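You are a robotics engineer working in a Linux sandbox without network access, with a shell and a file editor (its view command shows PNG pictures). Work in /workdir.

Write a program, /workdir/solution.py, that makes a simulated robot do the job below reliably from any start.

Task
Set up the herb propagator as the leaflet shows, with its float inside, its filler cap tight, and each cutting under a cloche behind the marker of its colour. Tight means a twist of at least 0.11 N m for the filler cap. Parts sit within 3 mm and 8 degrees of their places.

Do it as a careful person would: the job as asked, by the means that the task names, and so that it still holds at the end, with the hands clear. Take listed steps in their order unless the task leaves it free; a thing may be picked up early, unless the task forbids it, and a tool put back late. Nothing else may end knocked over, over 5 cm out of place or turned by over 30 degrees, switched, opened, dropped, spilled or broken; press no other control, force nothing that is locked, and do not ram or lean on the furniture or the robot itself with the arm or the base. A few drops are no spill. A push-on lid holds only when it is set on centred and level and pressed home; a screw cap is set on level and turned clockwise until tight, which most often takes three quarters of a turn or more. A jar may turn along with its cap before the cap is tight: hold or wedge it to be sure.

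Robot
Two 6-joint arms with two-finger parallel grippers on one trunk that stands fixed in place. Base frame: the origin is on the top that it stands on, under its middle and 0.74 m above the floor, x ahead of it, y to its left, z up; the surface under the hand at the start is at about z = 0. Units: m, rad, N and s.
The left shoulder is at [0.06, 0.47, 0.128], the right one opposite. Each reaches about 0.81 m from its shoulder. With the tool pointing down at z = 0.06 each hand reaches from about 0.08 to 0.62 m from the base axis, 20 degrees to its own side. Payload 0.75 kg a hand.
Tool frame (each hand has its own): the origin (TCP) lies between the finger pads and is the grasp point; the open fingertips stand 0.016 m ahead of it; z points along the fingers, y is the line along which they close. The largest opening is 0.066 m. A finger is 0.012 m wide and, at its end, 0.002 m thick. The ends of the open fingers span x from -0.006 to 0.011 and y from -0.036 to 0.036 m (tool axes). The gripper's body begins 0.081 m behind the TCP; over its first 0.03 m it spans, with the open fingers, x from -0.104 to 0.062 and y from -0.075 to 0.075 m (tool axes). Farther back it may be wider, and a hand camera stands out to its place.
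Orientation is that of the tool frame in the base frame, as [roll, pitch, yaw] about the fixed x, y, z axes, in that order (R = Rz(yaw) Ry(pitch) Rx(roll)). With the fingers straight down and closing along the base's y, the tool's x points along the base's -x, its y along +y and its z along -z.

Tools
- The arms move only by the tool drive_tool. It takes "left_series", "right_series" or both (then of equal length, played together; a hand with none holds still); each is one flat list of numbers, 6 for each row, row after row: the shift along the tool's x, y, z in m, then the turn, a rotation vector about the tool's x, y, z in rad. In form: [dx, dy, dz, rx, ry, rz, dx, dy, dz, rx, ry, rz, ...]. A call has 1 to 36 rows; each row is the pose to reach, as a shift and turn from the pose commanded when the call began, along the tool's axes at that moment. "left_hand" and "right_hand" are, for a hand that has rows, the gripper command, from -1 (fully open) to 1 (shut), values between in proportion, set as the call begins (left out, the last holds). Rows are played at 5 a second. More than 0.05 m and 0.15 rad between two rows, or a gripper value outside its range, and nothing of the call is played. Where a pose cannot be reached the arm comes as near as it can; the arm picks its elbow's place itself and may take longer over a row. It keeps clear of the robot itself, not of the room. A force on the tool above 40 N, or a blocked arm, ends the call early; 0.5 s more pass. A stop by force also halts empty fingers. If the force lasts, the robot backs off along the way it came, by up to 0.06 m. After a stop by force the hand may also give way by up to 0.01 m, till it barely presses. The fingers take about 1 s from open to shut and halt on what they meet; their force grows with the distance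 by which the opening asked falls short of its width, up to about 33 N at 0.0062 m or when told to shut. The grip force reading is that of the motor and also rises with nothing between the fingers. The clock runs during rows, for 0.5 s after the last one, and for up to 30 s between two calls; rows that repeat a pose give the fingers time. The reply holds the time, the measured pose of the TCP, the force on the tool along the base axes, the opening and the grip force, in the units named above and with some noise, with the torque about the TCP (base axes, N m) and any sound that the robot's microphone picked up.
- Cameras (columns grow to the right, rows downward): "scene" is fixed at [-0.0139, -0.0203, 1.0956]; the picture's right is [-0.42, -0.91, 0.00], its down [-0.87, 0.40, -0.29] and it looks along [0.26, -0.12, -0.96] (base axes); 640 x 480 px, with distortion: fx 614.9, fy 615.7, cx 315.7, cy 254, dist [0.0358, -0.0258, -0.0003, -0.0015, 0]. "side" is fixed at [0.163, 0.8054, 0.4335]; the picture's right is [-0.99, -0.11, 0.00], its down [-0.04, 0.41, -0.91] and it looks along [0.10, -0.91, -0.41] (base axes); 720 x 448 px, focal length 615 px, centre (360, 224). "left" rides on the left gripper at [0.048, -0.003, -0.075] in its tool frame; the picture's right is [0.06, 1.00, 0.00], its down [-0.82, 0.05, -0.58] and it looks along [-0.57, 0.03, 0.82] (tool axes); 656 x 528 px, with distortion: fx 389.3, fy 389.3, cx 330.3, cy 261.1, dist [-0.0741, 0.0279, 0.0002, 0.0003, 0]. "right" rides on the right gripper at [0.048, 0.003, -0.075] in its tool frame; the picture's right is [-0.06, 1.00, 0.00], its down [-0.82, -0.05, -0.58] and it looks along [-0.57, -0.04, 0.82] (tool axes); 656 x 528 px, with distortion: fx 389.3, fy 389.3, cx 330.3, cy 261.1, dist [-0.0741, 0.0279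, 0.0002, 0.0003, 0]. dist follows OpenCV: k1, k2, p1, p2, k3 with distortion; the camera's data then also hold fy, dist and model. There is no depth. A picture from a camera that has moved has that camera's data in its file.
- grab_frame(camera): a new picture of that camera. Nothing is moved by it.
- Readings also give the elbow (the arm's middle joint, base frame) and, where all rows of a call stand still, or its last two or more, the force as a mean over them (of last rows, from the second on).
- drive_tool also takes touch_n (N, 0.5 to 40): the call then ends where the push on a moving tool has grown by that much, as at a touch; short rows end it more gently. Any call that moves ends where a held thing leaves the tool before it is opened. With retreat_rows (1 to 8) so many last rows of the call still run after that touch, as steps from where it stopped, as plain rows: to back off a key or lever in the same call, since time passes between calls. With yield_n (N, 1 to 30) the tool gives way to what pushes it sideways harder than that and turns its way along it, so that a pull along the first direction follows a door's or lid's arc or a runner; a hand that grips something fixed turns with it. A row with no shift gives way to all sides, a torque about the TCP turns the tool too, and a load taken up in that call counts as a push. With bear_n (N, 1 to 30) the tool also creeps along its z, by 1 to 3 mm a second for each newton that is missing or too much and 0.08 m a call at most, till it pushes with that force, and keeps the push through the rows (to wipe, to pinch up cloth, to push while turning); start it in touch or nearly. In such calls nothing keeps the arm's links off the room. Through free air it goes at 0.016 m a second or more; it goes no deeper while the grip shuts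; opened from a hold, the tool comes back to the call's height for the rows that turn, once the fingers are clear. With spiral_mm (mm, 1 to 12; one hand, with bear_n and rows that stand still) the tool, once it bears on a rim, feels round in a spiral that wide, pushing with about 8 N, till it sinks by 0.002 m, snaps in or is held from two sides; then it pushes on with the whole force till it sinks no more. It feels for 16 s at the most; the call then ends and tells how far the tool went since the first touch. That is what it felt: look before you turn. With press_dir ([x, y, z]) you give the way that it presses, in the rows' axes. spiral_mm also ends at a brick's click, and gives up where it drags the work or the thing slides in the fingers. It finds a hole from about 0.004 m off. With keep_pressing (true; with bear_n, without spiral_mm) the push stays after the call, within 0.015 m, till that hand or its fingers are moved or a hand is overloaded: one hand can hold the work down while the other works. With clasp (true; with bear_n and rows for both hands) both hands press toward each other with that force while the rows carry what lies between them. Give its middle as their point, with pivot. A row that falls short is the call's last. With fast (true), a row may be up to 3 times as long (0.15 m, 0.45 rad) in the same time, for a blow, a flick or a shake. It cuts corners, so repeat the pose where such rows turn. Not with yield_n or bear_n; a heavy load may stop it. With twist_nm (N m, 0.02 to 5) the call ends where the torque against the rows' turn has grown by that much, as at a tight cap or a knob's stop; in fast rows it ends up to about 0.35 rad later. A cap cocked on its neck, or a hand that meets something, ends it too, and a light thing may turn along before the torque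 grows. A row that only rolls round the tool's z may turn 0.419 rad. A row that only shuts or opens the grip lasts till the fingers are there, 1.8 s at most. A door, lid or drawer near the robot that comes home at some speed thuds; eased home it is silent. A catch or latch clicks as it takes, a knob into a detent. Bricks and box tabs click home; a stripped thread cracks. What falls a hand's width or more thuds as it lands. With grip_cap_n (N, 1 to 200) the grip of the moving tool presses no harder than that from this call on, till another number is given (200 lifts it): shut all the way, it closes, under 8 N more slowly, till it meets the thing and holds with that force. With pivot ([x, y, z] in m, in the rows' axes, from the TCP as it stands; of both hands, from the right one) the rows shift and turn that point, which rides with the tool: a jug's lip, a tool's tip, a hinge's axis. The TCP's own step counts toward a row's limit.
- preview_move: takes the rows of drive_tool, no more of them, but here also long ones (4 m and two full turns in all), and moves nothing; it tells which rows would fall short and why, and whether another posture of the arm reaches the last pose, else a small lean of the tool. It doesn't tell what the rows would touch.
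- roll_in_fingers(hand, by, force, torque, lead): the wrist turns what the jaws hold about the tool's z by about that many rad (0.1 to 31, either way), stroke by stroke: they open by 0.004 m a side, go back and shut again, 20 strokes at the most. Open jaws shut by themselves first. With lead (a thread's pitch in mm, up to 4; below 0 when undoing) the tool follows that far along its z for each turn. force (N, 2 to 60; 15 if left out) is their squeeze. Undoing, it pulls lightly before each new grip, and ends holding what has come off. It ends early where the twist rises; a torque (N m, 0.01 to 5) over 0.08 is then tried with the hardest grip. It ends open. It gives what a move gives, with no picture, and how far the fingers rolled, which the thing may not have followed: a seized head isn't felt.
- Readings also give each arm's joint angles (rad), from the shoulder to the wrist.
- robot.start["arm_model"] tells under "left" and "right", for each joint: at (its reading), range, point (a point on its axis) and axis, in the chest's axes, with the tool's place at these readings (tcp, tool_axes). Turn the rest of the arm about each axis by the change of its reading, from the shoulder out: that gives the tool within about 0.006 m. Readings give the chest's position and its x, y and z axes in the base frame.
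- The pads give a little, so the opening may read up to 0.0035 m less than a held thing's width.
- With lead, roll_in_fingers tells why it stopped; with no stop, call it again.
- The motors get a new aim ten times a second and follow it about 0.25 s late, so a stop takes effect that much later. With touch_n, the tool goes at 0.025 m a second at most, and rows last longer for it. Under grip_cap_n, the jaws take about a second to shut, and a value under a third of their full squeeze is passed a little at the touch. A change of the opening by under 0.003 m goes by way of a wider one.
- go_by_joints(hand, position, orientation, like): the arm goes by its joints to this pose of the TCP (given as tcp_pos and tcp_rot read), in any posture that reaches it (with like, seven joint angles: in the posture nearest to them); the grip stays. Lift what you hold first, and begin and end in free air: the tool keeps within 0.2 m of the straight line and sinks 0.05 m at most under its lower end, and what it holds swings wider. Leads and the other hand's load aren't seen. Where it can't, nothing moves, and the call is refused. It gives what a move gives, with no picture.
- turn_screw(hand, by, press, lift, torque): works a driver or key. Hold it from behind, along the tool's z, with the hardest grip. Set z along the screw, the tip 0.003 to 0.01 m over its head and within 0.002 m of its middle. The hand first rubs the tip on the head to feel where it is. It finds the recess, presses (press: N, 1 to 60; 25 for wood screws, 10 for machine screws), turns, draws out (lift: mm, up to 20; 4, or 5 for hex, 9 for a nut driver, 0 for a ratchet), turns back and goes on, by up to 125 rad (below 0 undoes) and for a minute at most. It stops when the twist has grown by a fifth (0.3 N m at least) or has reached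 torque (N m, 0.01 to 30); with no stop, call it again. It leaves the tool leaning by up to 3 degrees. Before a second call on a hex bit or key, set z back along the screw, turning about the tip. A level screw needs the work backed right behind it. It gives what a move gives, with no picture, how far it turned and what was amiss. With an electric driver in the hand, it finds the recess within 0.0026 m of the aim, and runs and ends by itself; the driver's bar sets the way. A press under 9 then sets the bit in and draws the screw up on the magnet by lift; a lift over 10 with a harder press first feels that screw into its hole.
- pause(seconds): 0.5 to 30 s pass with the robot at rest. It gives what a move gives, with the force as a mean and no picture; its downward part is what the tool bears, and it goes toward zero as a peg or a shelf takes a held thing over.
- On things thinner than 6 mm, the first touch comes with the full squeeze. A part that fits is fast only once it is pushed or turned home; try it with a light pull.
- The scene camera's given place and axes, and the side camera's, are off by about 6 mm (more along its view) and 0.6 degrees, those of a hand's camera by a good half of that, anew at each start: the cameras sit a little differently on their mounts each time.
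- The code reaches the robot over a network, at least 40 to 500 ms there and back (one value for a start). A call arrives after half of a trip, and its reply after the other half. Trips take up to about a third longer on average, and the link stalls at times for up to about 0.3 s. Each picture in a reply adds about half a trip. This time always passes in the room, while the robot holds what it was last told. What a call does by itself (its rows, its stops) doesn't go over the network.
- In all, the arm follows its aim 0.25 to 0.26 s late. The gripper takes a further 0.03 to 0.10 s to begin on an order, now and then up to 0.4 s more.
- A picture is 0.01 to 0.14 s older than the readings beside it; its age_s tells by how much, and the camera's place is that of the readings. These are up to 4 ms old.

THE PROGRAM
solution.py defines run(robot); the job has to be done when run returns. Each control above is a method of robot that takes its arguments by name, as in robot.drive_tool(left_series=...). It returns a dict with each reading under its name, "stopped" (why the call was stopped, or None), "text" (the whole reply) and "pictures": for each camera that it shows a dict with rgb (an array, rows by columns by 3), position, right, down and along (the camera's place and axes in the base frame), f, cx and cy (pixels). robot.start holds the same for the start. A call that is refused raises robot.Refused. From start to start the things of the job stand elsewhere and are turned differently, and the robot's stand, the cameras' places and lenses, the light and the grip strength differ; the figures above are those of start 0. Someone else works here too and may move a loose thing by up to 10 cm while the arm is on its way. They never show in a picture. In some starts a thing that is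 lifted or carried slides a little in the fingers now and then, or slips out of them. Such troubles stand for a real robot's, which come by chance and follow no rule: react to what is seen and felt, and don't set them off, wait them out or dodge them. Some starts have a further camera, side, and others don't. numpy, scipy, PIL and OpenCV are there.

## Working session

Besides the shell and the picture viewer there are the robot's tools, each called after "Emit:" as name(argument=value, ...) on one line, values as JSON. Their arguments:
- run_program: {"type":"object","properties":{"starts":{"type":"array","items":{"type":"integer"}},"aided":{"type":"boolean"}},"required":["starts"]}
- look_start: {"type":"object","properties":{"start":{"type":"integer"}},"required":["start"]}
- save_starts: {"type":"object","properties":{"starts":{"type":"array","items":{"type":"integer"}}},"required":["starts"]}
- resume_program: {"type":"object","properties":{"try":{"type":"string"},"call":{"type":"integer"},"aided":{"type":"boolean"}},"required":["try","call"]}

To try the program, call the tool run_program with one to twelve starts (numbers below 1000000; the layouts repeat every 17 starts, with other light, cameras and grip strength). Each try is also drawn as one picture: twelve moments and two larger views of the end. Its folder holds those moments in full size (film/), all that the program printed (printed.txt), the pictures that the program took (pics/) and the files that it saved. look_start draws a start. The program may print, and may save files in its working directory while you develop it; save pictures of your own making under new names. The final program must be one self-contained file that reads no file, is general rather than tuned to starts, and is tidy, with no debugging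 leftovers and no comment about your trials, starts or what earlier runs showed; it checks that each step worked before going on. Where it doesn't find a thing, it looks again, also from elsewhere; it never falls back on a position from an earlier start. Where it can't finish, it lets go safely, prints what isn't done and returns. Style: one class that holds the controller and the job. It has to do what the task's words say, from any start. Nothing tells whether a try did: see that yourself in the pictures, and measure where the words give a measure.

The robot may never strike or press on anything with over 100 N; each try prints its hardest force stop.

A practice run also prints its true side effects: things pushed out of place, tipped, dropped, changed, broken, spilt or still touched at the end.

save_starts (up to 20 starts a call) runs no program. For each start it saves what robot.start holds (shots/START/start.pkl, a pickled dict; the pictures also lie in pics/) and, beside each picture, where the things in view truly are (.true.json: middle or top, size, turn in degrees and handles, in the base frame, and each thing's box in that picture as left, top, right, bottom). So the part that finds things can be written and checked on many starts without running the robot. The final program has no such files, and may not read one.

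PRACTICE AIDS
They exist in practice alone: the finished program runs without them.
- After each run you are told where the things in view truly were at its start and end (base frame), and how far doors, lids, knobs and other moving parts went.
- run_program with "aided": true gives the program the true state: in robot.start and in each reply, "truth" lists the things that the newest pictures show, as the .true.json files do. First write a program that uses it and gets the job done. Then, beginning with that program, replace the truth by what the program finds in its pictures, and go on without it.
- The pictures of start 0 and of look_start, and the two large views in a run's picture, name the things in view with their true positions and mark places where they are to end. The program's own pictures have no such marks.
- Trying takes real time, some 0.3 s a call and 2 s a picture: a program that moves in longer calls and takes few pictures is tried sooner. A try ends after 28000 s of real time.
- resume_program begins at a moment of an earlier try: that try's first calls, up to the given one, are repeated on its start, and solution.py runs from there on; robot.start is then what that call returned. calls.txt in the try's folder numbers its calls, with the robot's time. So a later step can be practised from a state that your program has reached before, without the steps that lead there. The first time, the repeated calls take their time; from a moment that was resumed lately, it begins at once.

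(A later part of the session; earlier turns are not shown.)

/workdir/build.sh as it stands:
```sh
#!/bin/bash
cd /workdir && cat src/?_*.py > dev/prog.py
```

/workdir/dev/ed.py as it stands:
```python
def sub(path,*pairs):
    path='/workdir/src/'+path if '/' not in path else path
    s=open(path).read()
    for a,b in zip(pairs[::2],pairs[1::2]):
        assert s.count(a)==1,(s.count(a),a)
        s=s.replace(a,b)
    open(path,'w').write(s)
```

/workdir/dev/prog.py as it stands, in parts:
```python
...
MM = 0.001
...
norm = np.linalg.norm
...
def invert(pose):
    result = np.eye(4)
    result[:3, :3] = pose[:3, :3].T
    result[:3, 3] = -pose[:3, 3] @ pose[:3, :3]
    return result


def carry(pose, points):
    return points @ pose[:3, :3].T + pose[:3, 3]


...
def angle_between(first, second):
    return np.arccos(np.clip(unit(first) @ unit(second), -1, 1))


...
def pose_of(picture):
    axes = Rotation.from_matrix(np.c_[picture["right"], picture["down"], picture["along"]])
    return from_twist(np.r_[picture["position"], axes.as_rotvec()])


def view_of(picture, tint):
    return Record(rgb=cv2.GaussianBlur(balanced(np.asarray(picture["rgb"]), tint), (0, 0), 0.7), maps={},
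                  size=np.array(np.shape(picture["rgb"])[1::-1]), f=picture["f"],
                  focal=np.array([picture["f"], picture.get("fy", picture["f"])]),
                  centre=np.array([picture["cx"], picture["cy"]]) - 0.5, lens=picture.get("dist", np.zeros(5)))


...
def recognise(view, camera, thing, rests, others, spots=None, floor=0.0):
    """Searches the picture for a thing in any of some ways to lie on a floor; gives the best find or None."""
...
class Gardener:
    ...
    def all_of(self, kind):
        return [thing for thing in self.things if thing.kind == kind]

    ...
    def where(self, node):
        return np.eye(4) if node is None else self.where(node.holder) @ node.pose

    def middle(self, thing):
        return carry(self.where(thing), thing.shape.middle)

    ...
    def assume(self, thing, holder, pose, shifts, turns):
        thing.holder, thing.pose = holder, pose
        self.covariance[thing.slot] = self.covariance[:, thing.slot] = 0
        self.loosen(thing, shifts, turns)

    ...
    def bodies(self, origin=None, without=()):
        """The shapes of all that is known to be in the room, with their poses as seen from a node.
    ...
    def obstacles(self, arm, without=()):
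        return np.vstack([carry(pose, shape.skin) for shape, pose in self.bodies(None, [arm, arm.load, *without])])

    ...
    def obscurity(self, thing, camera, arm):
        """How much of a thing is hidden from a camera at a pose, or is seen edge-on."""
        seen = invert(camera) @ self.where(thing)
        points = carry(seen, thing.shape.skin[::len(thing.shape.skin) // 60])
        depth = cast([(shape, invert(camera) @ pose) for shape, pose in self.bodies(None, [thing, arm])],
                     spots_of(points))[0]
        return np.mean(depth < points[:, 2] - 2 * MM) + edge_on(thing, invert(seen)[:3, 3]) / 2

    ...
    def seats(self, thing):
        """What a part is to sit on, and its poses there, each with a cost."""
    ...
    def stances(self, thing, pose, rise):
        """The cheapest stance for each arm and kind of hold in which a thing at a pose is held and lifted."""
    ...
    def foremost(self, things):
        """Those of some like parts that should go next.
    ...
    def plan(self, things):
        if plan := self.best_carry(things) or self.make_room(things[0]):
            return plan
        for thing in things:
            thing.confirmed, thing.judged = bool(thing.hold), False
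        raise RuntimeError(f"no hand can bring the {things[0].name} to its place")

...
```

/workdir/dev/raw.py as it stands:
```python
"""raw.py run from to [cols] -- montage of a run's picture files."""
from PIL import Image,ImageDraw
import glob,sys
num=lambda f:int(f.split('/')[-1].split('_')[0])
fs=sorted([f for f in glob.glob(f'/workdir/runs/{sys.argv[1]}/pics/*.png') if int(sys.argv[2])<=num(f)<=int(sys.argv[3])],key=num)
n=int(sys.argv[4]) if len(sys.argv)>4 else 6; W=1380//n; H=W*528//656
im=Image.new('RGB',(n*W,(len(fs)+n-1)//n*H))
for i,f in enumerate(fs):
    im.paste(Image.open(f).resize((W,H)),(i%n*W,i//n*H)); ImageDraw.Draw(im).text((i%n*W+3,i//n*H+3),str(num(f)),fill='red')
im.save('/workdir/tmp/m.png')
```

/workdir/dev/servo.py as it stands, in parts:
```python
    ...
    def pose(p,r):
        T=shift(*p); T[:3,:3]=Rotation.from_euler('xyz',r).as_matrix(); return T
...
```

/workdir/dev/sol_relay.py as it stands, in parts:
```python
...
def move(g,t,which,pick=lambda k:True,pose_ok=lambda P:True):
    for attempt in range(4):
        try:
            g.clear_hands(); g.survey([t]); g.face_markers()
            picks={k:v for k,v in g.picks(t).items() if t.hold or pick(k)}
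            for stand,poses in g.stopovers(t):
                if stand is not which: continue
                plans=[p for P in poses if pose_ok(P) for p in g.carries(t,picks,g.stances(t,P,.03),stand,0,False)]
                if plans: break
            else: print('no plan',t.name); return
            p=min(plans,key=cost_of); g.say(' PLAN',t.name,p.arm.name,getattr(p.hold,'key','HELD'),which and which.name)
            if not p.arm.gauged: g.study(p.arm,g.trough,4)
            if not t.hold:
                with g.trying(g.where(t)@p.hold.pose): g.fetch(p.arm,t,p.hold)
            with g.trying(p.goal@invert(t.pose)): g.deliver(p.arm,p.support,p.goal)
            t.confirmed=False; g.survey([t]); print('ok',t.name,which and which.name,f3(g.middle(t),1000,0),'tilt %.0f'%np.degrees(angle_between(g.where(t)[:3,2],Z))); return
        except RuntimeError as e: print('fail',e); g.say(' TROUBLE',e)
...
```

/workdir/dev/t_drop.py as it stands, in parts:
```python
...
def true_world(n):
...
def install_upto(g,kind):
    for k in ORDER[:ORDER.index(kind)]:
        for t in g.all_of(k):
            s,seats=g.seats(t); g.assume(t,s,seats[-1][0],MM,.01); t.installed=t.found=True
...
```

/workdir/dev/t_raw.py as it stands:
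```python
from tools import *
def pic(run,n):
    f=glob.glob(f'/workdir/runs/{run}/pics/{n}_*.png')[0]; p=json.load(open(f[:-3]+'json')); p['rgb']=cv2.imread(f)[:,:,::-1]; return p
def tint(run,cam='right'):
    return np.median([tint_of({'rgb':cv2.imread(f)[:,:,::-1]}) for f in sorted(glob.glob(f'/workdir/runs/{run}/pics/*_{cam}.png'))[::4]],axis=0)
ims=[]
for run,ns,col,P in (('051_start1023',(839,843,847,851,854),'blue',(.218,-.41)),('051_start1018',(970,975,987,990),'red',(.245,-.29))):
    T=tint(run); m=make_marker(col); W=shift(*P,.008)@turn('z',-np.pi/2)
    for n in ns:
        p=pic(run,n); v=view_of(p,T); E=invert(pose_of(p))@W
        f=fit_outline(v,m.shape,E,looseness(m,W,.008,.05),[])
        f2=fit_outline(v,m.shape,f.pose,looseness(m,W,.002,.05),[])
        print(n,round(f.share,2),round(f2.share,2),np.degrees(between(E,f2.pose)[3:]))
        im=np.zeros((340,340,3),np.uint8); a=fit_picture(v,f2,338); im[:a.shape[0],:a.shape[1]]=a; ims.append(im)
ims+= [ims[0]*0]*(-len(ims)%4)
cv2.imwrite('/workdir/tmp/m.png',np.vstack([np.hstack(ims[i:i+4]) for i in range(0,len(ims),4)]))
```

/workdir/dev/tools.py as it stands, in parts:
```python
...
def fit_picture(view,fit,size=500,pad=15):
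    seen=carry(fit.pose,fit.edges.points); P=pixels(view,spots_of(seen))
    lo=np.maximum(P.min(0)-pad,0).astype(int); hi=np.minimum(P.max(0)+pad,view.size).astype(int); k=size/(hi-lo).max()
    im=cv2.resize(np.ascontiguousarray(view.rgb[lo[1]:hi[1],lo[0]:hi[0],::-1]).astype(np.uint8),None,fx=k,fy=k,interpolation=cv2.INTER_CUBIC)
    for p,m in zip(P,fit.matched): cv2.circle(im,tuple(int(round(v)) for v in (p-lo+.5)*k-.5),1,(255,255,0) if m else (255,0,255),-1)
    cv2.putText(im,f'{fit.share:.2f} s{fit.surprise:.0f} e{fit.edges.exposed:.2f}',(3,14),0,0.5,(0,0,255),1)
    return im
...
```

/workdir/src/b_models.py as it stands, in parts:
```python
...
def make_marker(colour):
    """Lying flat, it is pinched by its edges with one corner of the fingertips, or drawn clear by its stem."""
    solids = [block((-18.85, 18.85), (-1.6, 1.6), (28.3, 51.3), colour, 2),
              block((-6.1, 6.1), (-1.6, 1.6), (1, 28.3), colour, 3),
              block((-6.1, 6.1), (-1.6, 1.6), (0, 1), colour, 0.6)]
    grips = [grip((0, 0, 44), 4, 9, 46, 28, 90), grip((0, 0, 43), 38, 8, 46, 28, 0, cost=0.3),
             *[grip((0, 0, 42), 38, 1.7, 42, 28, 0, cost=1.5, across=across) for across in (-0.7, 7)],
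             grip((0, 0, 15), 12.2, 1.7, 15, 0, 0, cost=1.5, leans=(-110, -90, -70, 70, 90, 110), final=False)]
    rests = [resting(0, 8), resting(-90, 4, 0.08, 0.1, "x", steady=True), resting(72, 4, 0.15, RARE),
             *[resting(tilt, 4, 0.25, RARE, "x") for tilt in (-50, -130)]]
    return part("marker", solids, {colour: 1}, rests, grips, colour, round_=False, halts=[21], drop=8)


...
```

```bash
cd /workdir; ls runs/054_start1034/pics | grep png | sort -n | tail -n 110 | tr '\n' ' '; echo; for r in 051_start1017 051_start1020 054_start1025 054_start1027 054_start1034 054_start1035 047_start1009 047_start1013; do echo $r; python - <<EOF
L=[l.split() for l in open('/workdir/runs/$r/calls.txt') if l[0].isdigit()]
print([(L[i-1][0],L[i-2][1],L[i-1][1]) for i in range(2,len(L)-4) if all(L[i+k][-1]=='go_by_joints' for k in range(4)) and L[i-1][-1]!='go_by_joints'],len(L))
EOF
done
```

```text
776_right.png 779_right.png 785_right.png 793_right.png 802_right.png 806_left.png 808_left.png 823_left.png 826_left.png 829_left.png 836_left.png 842_left.png 844_left.png 850_right.png 852_right.png 865_right.png 872_right.png 874_right.png 876_right.png 879_right.png 882_scene.png 884_right.png 886_right.png 888_right.png 890_right.png 893_right.png 895_right.png 898_right.png 900_right.png 902_right.png 904_right.png 906_right.png 908_right.png 910_right.png 912_right.png 914_right.png 916_right.png 918_right.png 921_right.png 924_left.png 926_left.png 930_right.png 934_right.png 936_right.png 938_right.png 941_right.png 943_right.png 945_scene.png 947_right.png 949_right.png 951_right.png 953_right.png 955_right.png 957_right.png 959_right.png 961_right.png 964_right.png 966_right.png 968_right.png 970_right.png 972_right.png 974_right.png 976_right.png 978_right.png 980_right.png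 983_left.png 985_left.png 991_right.png 993_right.png 995_scene.png 997_right.png 999_right.png 1001_right.png 1003_right.png 1005_right.png 1007_right.png 1009_right.png 1011_right.png 1014_right.png 1016_right.png 1018_right.png 1020_right.png 1022_right.png 1024_right.png 1026_right.png 1028_right.png 1030_right.png 1032_right.png 1034_right.png 1037_right.png 1040_left.png 1042_left.png 1046_right.png 1050_right.png 1052_right.png 1054_right.png 1056_right.png 1059_right.png 1061_scene.png 1063_right.png 1065_right.png 1067_right.png 1069_right.png 1071_right.png 1073_right.png 1075_right.png 1077_right.png 1079_right.png 1082_right.png 1085_right.png 
051_start1017
[('848', '1073.3', '1076.5')] 955
051_start1020
[('421', '656.8', '660.1')] 914
054_start1025
[('931', '1119.8', '1122.5')] 1082
054_start1027
[('103', '207.6', '208.7'), ('351', '605.0', '608.2')] 1006
054_start1034
[('813', '1002.4', '1006.5')] 1023
054_start1035
[('321', '469.3', '472.1')] 1066
047_start1009
[('258', '364.8', '367.4'), ('849', '1021.8', '1024.8')] 953
047_start1013
[('353', '508.6', '511.0')] 847
```

```bash
cd /workdir/dev && python raw.py 054_start1034 865 906 4 && cp ../tmp/m.png ../tmp/m1.png; python - <<'EOF'
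import glob,cv2,numpy as np
ims=[]
for r,c in (('051_start1020',421),('054_start1025',931),('054_start1027',103),('054_start1027',351),('054_start1035',321),('047_start1009',258),('047_start1009',849),('047_start1013',353)):
    L=[l.split() for l in open(f'/workdir/runs/{r}/calls.txt') if l[0].isdigit()]
    k=sum(l[-1]=='grab_frame' for l in L if int(l[0])<=c)
    fs=[f for f in sorted(glob.glob(f'/workdir/runs/{r}/pics/*.png'),key=lambda f:int(f.split('/')[-1].split('_')[0])) if '/000_' not in f]
    for f in fs[k-1:k+1]:
        im=cv2.resize(cv2.imread(f),(340,274)); cv2.putText(im,r[-4:]+':'+f.split('/')[-1],(3,14),0,.5,(0,0,255),1); ims.append(im)
ims+= [ims[0]*0]*(-len(ims)%4)
cv2.imwrite('/workdir/tmp/m.png',np.vstack([np.hstack(ims[i:i+4]) for i in range(0,len(ims),4)]))
EOF
```

```text
(no output)
```

View /workdir/tmp/m1.png

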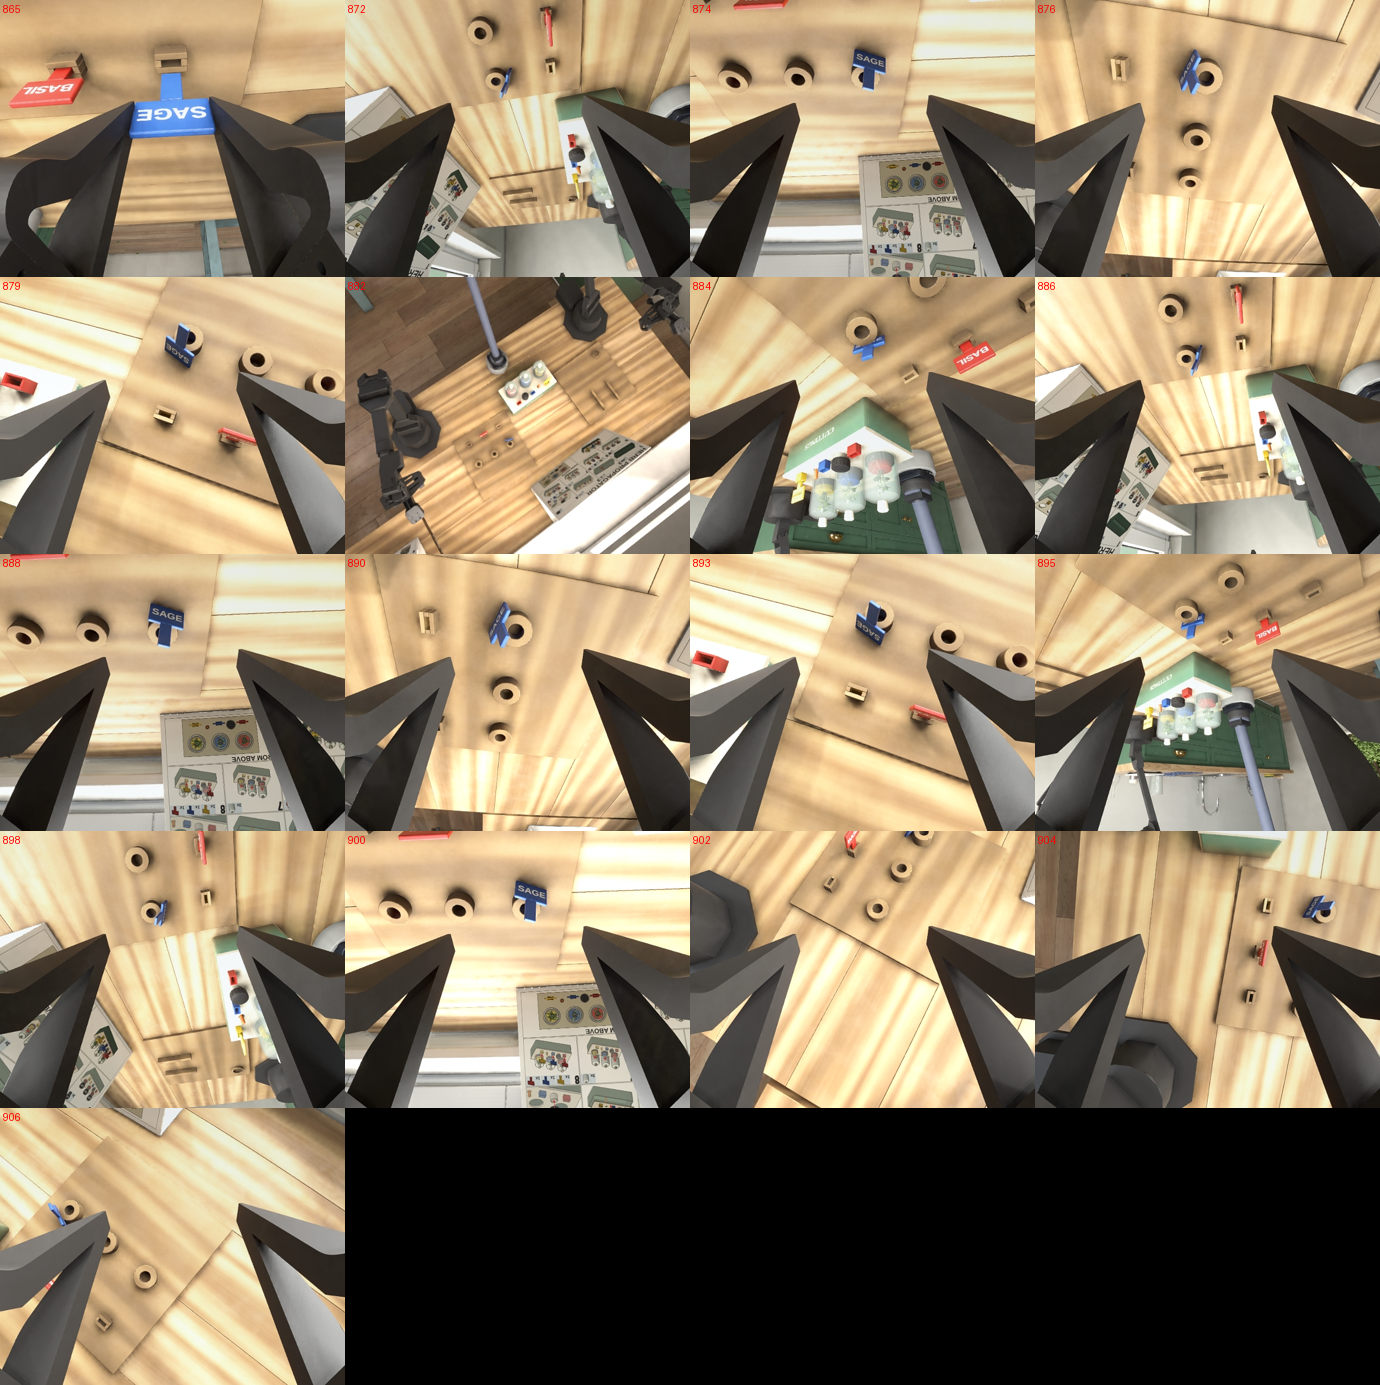

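View /workdir/tmp/m.png

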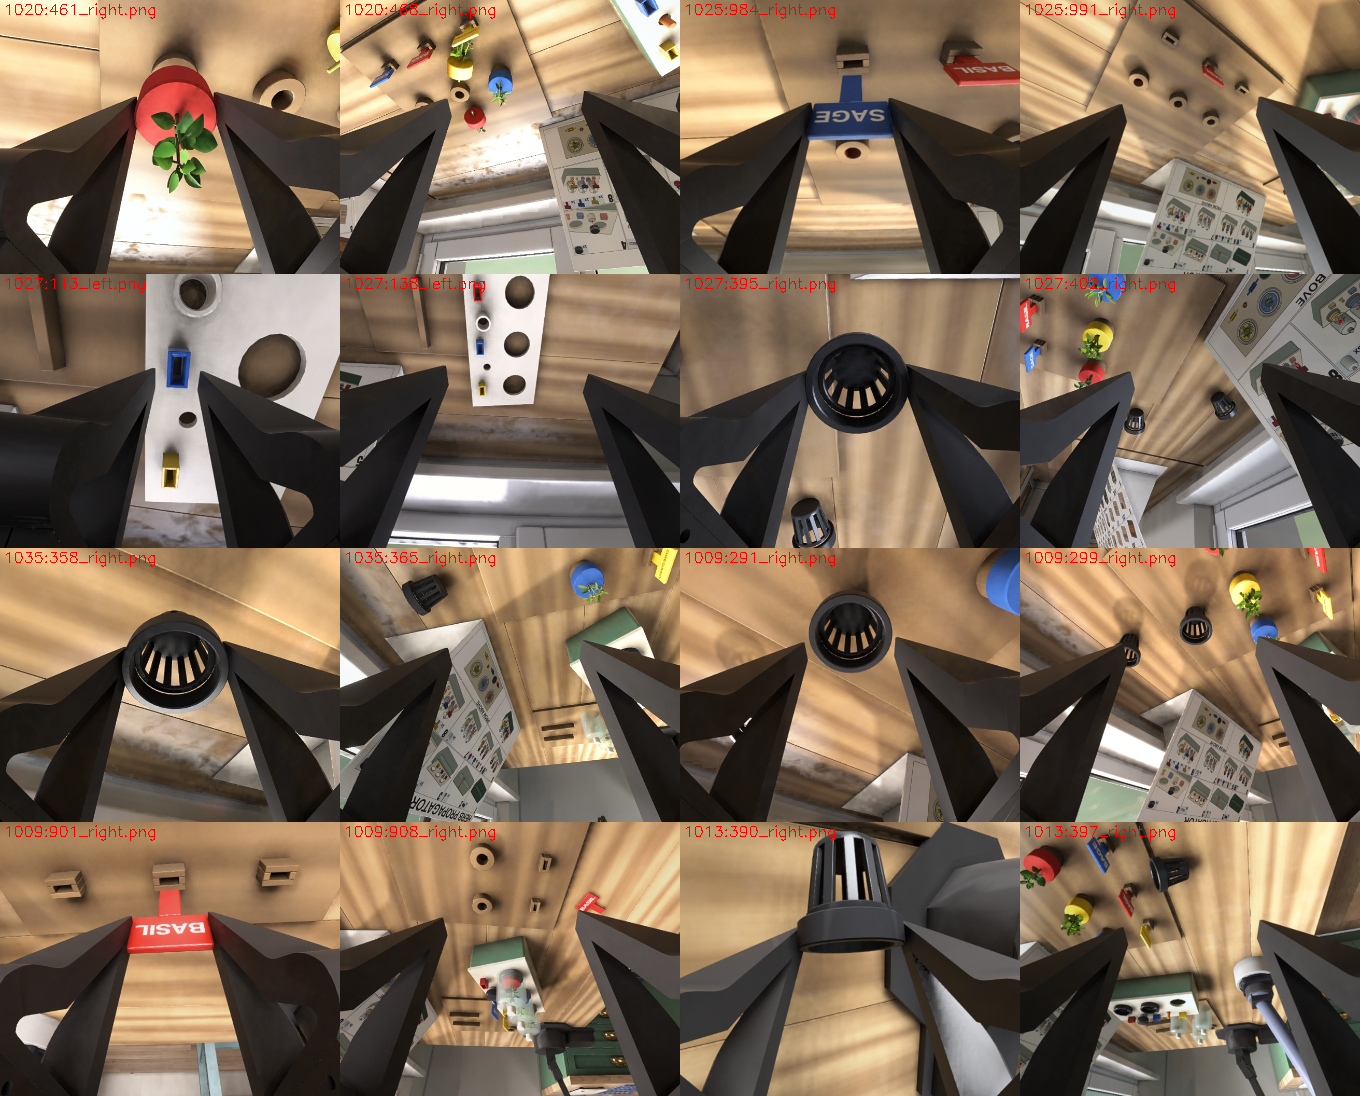

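```bash
cd /workdir/dev && ls ../runs/054_start1035/pics | grep png | sort -n | tail -n 75 | tr '\n' ' '; python raw.py 054_start1035 860 1030 6
```

```text
691_left.png 698_left.png 714_left.png 719_left.png 724_left.png 726_left.png 731_left.png 735_left.png 750_left.png 753_left.png 758_left.png 772_left.png 781_left.png 787_left.png 789_left.png 795_left.png 800_left.png 812_left.png 815_left.png 819_left.png 834_left.png 841_left.png 847_left.png 849_left.png 856_right.png 859_right.png 875_right.png 878_right.png 884_right.png 891_right.png 902_right.png 907_right.png 912_right.png 918_right.png 929_right.png 934_right.png 936_right.png 944_right.png 954_left.png 957_right.png 959_right.png 963_right.png 968_right.png 973_right.png 977_right.png 981_left.png 987_left.png 1005_left.png 1008_left.png 1010_left.png 1018_left.png 1024_left.png 1026_left.png 1032_right.png 1035_right.png 1047_right.png 1050_right.png 1053_right.png 1060_right.png 1065_right.png 1067_right.png 1072_right.png 1076_right.png 1089_right.png 1092_right.png 1094_right.png 1101_right.png 1107_right.png 1109_right.png 1113_right.png 1116_right.png 1118_right.png 1120_right.png 1122_right.png 1124_right.png 
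```

View /workdir/tmp/m.png

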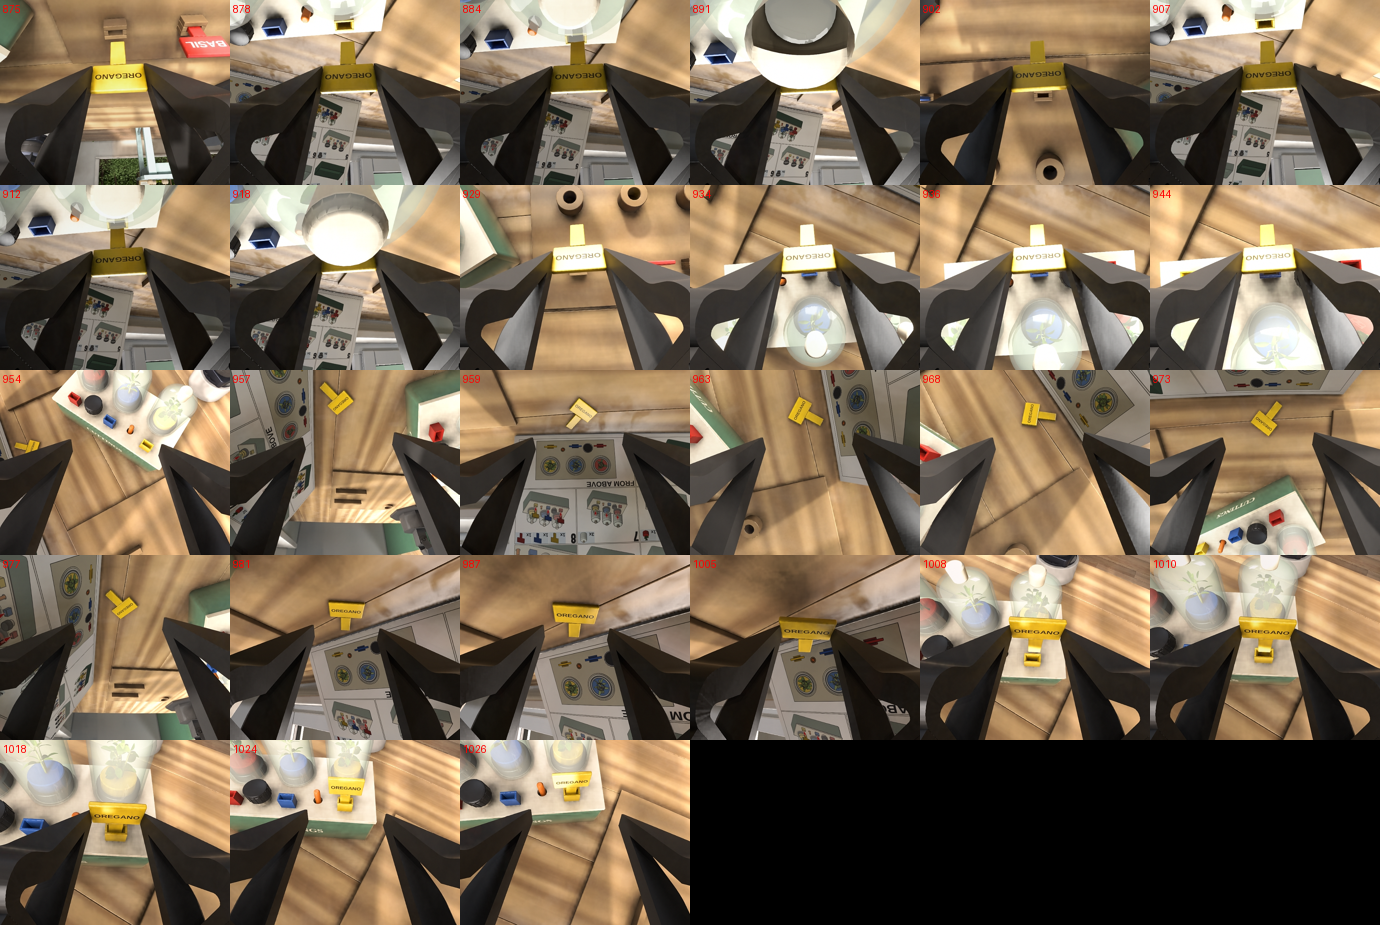

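```bash
cd /workdir/dev && cat > t_mk.py <<'EOF'
"""Marker plans for all layouts, with how hidden the marker is at its place."""
from t_drop import *
def one(n):
    g=true_world(n); install_upto(g,'marker'); L=g.things[0]; out=[]; t0=time.time()
    if not L.found:
        f=f'/workdir/tmp/world{n%17}.pkl'; W=pickle.load(open(f if os.path.exists(f) else '/workdir/tmp/world0.pkl','rb'))
        if 0 in W: g.assume(L,None,W[0],MM,.01); L.found=True
    for _ in range(7):
        W=[t for t in g.all_of('marker') if not t.installed and t.found]
        if not W: break
        p=g.plan(g.foremost(W)); t=p.thing
        g.assume(t,p.support,invert(g.where(p.support))@p.goal,MM,.01); t.installed=p.final; t.carried=True
        cam=p.goal@p.hold.pose@p.arm.camera.pose; eye=cam[:3,3]
        pts=np.vstack([carry(g.where(c),c.shape.skin) for c in g.all_of('cloche')])-eye; s=g.middle(t)-eye
        k=np.clip(pts@s/(s@s),0,1); d=norm(pts-k[:,None]*s,axis=1).min()
        out.append(f"{t.name[0]}:{p.arm.name[0]}{p.hold.key[0]}/{p.hold.key[1]}={p.cost:.1f}{'' if p.final else '>'+(p.support.name if p.support else 'table')}(d{d*1e3:.0f})")
    return f'{n} {time.time()-t0:.0f}s '+' '.join(out)
if __name__=='__main__':
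    with mp.Pool(2) as p:
        for x in p.imap(one,[int(a) for a in sys.argv[1:]] or range(17)): print(x,flush=True)
EOF
OMP_NUM_THREADS=1 OPENBLAS_NUM_THREADS=1 timeout 200 python t_mk.py; python raw.py 051_start1026 840 935 6
```

```text
0 2s y:r1/-10=0.5(d30) b:r1/-10=0.5(d30) r:r1/-10=0.5(d30)
1 3s y:r1/-10=0.5(d30) b:r1/0=0.6(d30) r:r1/-10=0.5(d30)
2 3s y:r1/-30=1.0(d30) b:r1/-30=1.0(d30) r:r1/-20=0.8(d30)
3 3s r:r1/-20=0.7(d30) b:r1/0=0.6(d30) y:r1/-10=0.5(d30)
4 3s r:r1/-10=1.4(d5) b:r1/-10=1.4(d5) y:r1/0=0.8(d13)
5 4s y:r1/-30=1.5(d30) b:r1/-10=0.5(d30) r:r1/-10=0.5(d30)
6 7s y:r1/-20=4.5>deck(d1) y:l1/-10=0.6(d30) b:r1/-20=2.4(d1) r:r1/-10=1.3(d5)
7 7s y:r1/0=3.7>deck(d30) y:l1/0=1.5(d12) b:r1/0=0.6(d30) r:r1/-10=0.5(d30)
8 3s r:r1/50=2.2(d30) b:r1/0=0.6(d30) y:r1/-10=0.5(d30)
9 3s y:r1/-10=0.5(d30) b:r1/-10=0.5(d30) r:r1/-10=0.5(d30)
10 3s r:r1/-20=2.3(d1) b:r1/-10=1.8(d5) y:r1/-10=1.1(d5)
11 3s r:r1/50=2.2(d30) b:r1/-20=0.7(d30) y:r1/-10=0.5(d30)
12 2s b:r1/-10=0.5(d30) y:r1/-10=0.5(d30)
13 3s r:r1/-20=2.8(d1) y:r1/-20=2.5(d1) b:r1/-20=2.4(d1)
14 7s y:r1/0=3.3>deck(d30) y:l1/0=1.1(d30) b:r1/-10=1.5(d5) r:r1/0=0.7(d30)
15 3s y:r1/-20=2.4(d1) b:r1/0=1.4(d13) r:r1/0=0.8(d13)
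16 3s r:r1/20=3.7(d30) b:r1/-10=1.4(d5) y:r1/0=0.9(d13)
```

View /workdir/tmp/m.png

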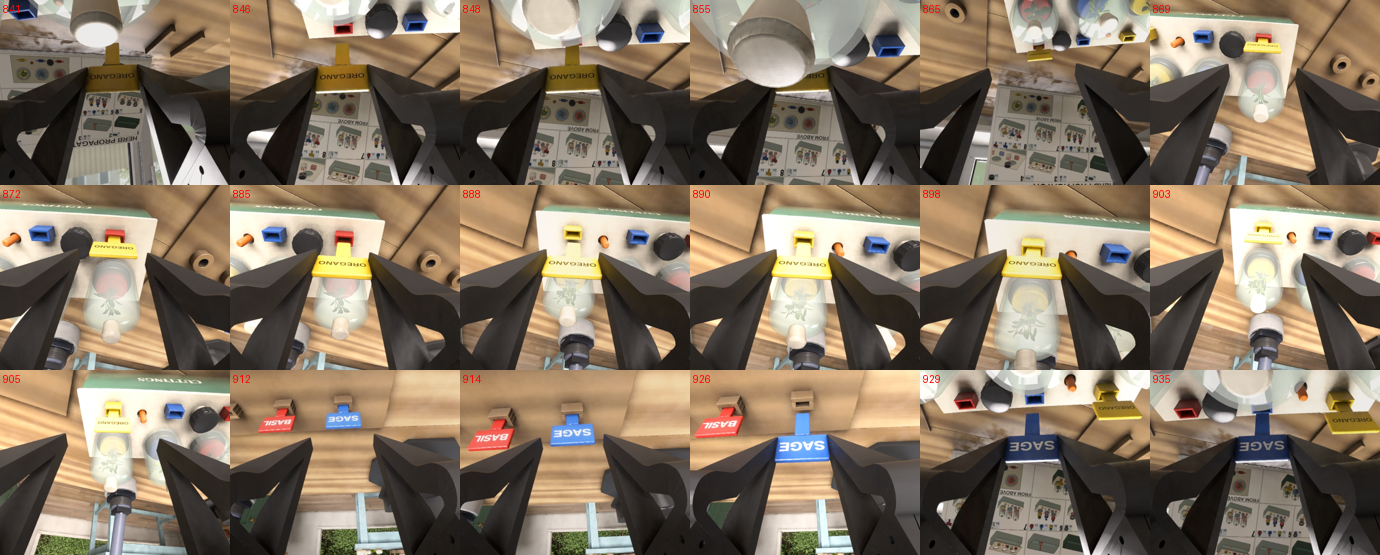

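```bash
cd /workdir/runs && for r in 045_start185 046_start159 046_start163 046_start166 045_start170 045_start181 046_start161; do echo $r; grep -A1 "advance left" $r/trace.txt | grep "look#" | grep marker | python -c "
import sys,re
for l in sys.stdin:
    m=re.findall(r'\w+ marker:(\S+)',l); print('  ',l.split()[0],len(m),m[0],max(m),l[l.index('chg'):].strip())
"; done; for r in 045_start185 046_start159 046_start163 046_start166; do grep TROUBLE $r/trace.txt | grep -i marker; done
```

```text
045_start185
   923 4 0.67/s0/e0.35 0.67/s0/e0.35 chg[0.0 -0.1 0.0] tilt0.2 ERR[1.0 0.7 0.1]-1
   962 1 0.94/s0/e0.54 0.94/s0/e0.54 chg[-0.1 -0.0 0.1] tilt0.3 ERR[1.9 0.5 0.2]-1
   1002 1 0.96/s0/e0.54 0.96/s0/e0.54 chg[-0.0 -0.0 0.1] tilt0.3 ERR[2.1 0.5 -0.0]-1
046_start159
   737 1 0.92/s1/e0.62 0.92/s1/e0.62 chg[-0.1 -0.1 0.0] tilt0.8 ERR[-0.3 1.8 0.3]1
   778 1 1.00/s0/e0.54 1.00/s0/e0.54 chg[0.0 -0.1 -0.0] tilt0.2 ERR[-1.4 1.0 -0.5]-1
   816 1 1.00/s0/e0.68 1.00/s0/e0.68 chg[-0.0 -0.0 -0.1] tilt0.3 ERR[-0.1 1.2 0.2]-1
   837 1 1.00/s0/e0.41 1.00/s0/e0.41 chg[-0.1 0.1 0.1] tilt0.2 ERR[-0.4 1.6 0.2]-1
   879 1 0.98/s0/e0.54 0.98/s0/e0.54 chg[-0.1 -0.0 0.1] tilt0.2 ERR[0.3 1.7 -0.1]0
046_start163
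   836 1 0.91/s0/e0.33 0.91/s0/e0.33 chg[0.0 0.0 0.1] tilt0.2 ERR[2.4 1.6 -0.1]-1
   874 1 1.00/s0/e0.55 1.00/s0/e0.55 chg[0.1 -0.0 -0.0] tilt0.6 ERR[2.0 0.1 -0.9]-0
   921 1 1.00/s1/e0.53 1.00/s1/e0.53 chg[0.0 0.0 -0.2] tilt1.2 ERR[2.7 0.0 -1.1]1
046_start166
   711 1 0.95/s0/e0.39 0.95/s0/e0.39 chg[-0.0 -0.1 0.1] tilt0.2 ERR[3.4 -0.2 -0.3]-1
   760 4 0.79/s0/e0.34 0.97/s6/e0.33 chg[0.4 0.4 -0.4] tilt1.0 ERR[3.1 0.9 -0.6]0
   799 1 0.89/s0/e0.38 0.89/s0/e0.38 chg[-0.0 0.1 0.1] tilt0.3 ERR[3.4 0.4 -0.2]-1
045_start170
   722 1 0.97/s0/e0.58 0.97/s0/e0.58 chg[-0.1 0.1 -0.2] tilt0.9 ERR[1.6 -1.0 -1.5]-0
   779 4 0.80/s1/e0.52 0.93/s4/e0.52 chg[0.1 0.4 -0.9] tilt1.1 ERR[0.9 0.8 -3.1]-1
   822 1 0.98/s0/e0.52 0.98/s0/e0.52 chg[0.1 0.1 -0.0] tilt0.6 ERR[1.4 -0.3 -0.8]-0
045_start181
   764 1 0.88/s0/e0.61 0.88/s0/e0.61 chg[0.1 -0.1 -0.0] tilt0.3 ERR[1.4 1.4 0.1]0
   807 4 0.83/s0/e0.58 0.83/s0/e0.58 chg[-0.0 -0.1 0.2] tilt0.2 ERR[1.6 1.3 -0.4]0
   855 1 0.87/s0/e0.58 0.87/s0/e0.58 chg[-0.0 -0.0 0.1] tilt0.6 ERR[1.9 1.5 -0.7]1
046_start161
   752 1 0.93/s0/e0.56 0.93/s0/e0.56 chg[-0.1 -0.0 -0.0] tilt0.4 ERR[-6.9 -0.6 -0.8]-1
   789 1 0.92/s0/e0.54 0.92/s0/e0.54 chg[-0.1 0.2 0.2] tilt0.1 ERR[-6.1 -0.7 -0.4]-1
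   822 4 0.84/s1/e0.61 0.84/s1/e0.61 chg[-0.1 -0.1 0.1] tilt0.7 ERR[-5.2 -0.2 -2.5]-5
   839 4 0.83/s0/e0.53 0.83/s1/e0.53 chg[0.0 -0.0 0.2] tilt0.6 ERR[-5.4 0.1 -1.9]-3
 816 1136.0  TROUBLE Setback: the blue marker doesn't go into its place.
```

```bash
cd /workdir/dev && timeout 100 python - <<'EOF'
from t_drop import *
g=true_world(15); install_upto(g,'marker'); t=g.all_of('marker')[2]; s,seats=g.seats(t); g.assume(t,s,seats[0][0],MM,.01)
for k,st in sorted(g.stances(t,g.where(t),.04).items()):
    if k[1]>1: continue
    cam=g.where(t)@st.hold.pose@st.arm.camera.pose
    print(k,'%.1f'%st.cost,'eye %.0f'%(1e3*norm(g.obstacles(st.arm,[t])-cam[:3,3],axis=1).min()),'obs %.2f'%g.obscurity(t,cam,st.arm))
EOF
cat > t_1034.py <<'EOF'
from t_drop import *
from t_raw_lib import *
run='054_start1034'; T=tint(run); g=true_world(1017); install_upto(g,'marker'); red,blue,yel=g.all_of('marker'); blue.carried=True; blue.found=yel.found=False
ims=[]
for n in (872,874,876,879,884,886,888,890,893,895,898,900,904,930,934,936):
    p=pic(run,n); v=view_of(p,T); v.crisp=1; eye=pose_of(p)
    others=[(s,invert(eye)@P) for s,P in g.bodies(None,[blue,*g.arms])]
    t0=time.time(); f=recognise(v,eye,blue,blue.rests,others)
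    im=np.zeros((340,340,3),np.uint8)
    if f:
        W=eye@f.fit.pose; print(n,'rest',[r is f.rest for r in blue.rests].index(True),'score %.2f share %.2f'%(f.score,f.fit.share),carry(W,blue.shape.middle),'tilt %.0f'%np.degrees(angle_between(W[:3,2],Z)),W[:3,2],'%.1fs'%(time.time()-t0))
        a=fit_picture(v,f.fit,338); im[:a.shape[0],:a.shape[1]]=a
    else: print(n,None)
    ims.append(im)
cv2.imwrite('/workdir/tmp/m.png',np.vstack([np.hstack(ims[i:i+4]) for i in range(0,len(ims),4)]))
EOF
head -5 t_raw.py > t_raw_lib.py
python - <<'EOF'
from ed import sub
sub('b_models.py','for tilt in (-50, -130)]]','for tilt in (-50, -130, -160)]]')
EOF
../build.sh; timeout 200 python t_1034.py
```

```text
('left', 0, -30, 1) 2.5 eye 77 obs 0.73
('left', 0, -20, 1) 2.1 eye 76 obs 0.73
('left', 0, -10, 1) 2.1 eye 76 obs 0.73
('left', 0, 0, 1) 2.1 eye 76 obs 0.73
('left', 0, 10, 1) 2.1 eye 74 obs 0.73
('left', 0, 20, 1) 2.9 eye 73 obs 0.73
('left', 1, -60, 1) 7.1 eye 88 obs 0.23
('left', 1, -50, 1) 6.4 eye 96 obs 0.23
('left', 1, -40, 1) 2.6 eye 103 obs 0.23
('left', 1, -30, 0) 2.6 eye 17 obs 1.00
('left', 1, -30, 1) 0.4 eye 107 obs 0.23
('left', 1, -20, 0) 1.7 eye 20 obs 0.66
('left', 1, -20, 1) 0.3 eye 111 obs 0.23
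('left', 1, -10, 0) 0.9 eye 31 obs 0.23
('left', 1, -10, 1) 0.3 eye 106 obs 0.23
('left', 1, 0, 0) 0.6 eye 41 obs 0.23
('left', 1, 0, 1) 0.5 eye 100 obs 0.23
('left', 1, 10, 0) 0.5 eye 51 obs 0.42
('left', 1, 10, 1) 1.1 eye 93 obs 0.42
('left', 1, 20, 0) 0.7 eye 62 obs 0.66
('left', 1, 20, 1) 1.9 eye 85 obs 0.66
('left', 1, 30, 0) 0.9 eye 74 obs 0.73
('left', 1, 30, 1) 2.8 eye 73 obs 0.73
('left', 1, 40, 0) 1.0 eye 85 obs 0.65
('left', 1, 50, 0) 1.0 eye 93 obs 0.41
('left', 1, 60, 0) 1.1 eye 100 obs 0.23
('right', 0, -30, 0) 2.3 eye 40 obs 0.73
('right', 0, -20, 0) 2.2 eye 50 obs 0.73
('right', 0, 20, 1) 2.1 eye 76 obs 0.73
('right', 0, 30, 1) 2.5 eye 75 obs 0.73
('right', 1, -30, 0) 2.5 eye 16 obs 1.00
('right', 1, -20, 0) 1.6 eye 21 obs 0.55
('right', 1, 20, 1) 1.9 eye 84 obs 0.68
('right', 1, 30, 1) 2.8 eye 72 obs 0.73
872 rest 2 score 0.95 share 0.74 [ 0.324 -0.124  0.022] tilt 75 [-0.505 -0.823  0.261] 2.9s
874 rest 5 score 1.07 share 0.86 [ 0.315 -0.14   0.026] tilt 166 [-0.204  0.12  -0.972] 3.4s
876 rest 5 score 1.05 share 0.92 [ 0.312 -0.139  0.027] tilt 163 [-0.24   0.154 -0.958] 1.3s
879 rest 5 score 1.04 share 0.90 [ 0.312 -0.142  0.025] tilt 164 [-0.246  0.139 -0.959] 0.9s
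884 rest 5 score 1.07 share 0.78 [ 0.312 -0.128  0.031] tilt 161 [-0.251  0.196 -0.948] 2.1s
886 rest 2 score 1.00 share 0.82 [ 0.324 -0.124  0.021] tilt 69 [-0.479 -0.804  0.353] 3.1s
888 rest 5 score 1.07 share 0.85 [ 0.314 -0.14   0.027] tilt 166 [-0.204  0.117 -0.972] 4.6s
890 rest 5 score 1.05 share 0.91 [ 0.312 -0.139  0.028] tilt 163 [-0.24   0.154 -0.958] 1.6s
893 rest 5 score 1.04 share 0.90 [ 0.312 -0.141  0.025] tilt 163 [-0.248  0.14  -0.959] 1.1s
895 rest 5 score 1.02 share 0.76 [ 0.313 -0.12   0.031] tilt 157 [-0.289  0.261 -0.921] 3.5s
898 rest 0 score 0.99 share 0.49 [ 0.311 -0.144  0.035] tilt 2 [ 0.021 -0.018  1.   ] 2.2s
900 rest 5 score 1.08 share 0.89 [ 0.314 -0.14   0.027] tilt 166 [-0.201  0.125 -0.972] 4.0s
904 rest 5 score 1.07 share 0.92 [ 0.313 -0.138  0.027] tilt 163 [-0.261  0.133 -0.956] 0.8s
930 rest 5 score 1.10 share 0.95 [ 0.317 -0.137  0.029] tilt 163 [-0.263  0.118 -0.958] 3.7s
934 rest 5 score 1.10 share 0.81 [ 0.313 -0.126  0.031] tilt 161 [-0.26   0.187 -0.947] 1.9s
936 rest 5 score 0.96 share 0.72 [ 0.31  -0.137  0.029] tilt 164 [-0.176  0.209 -0.962] 1.4s
```

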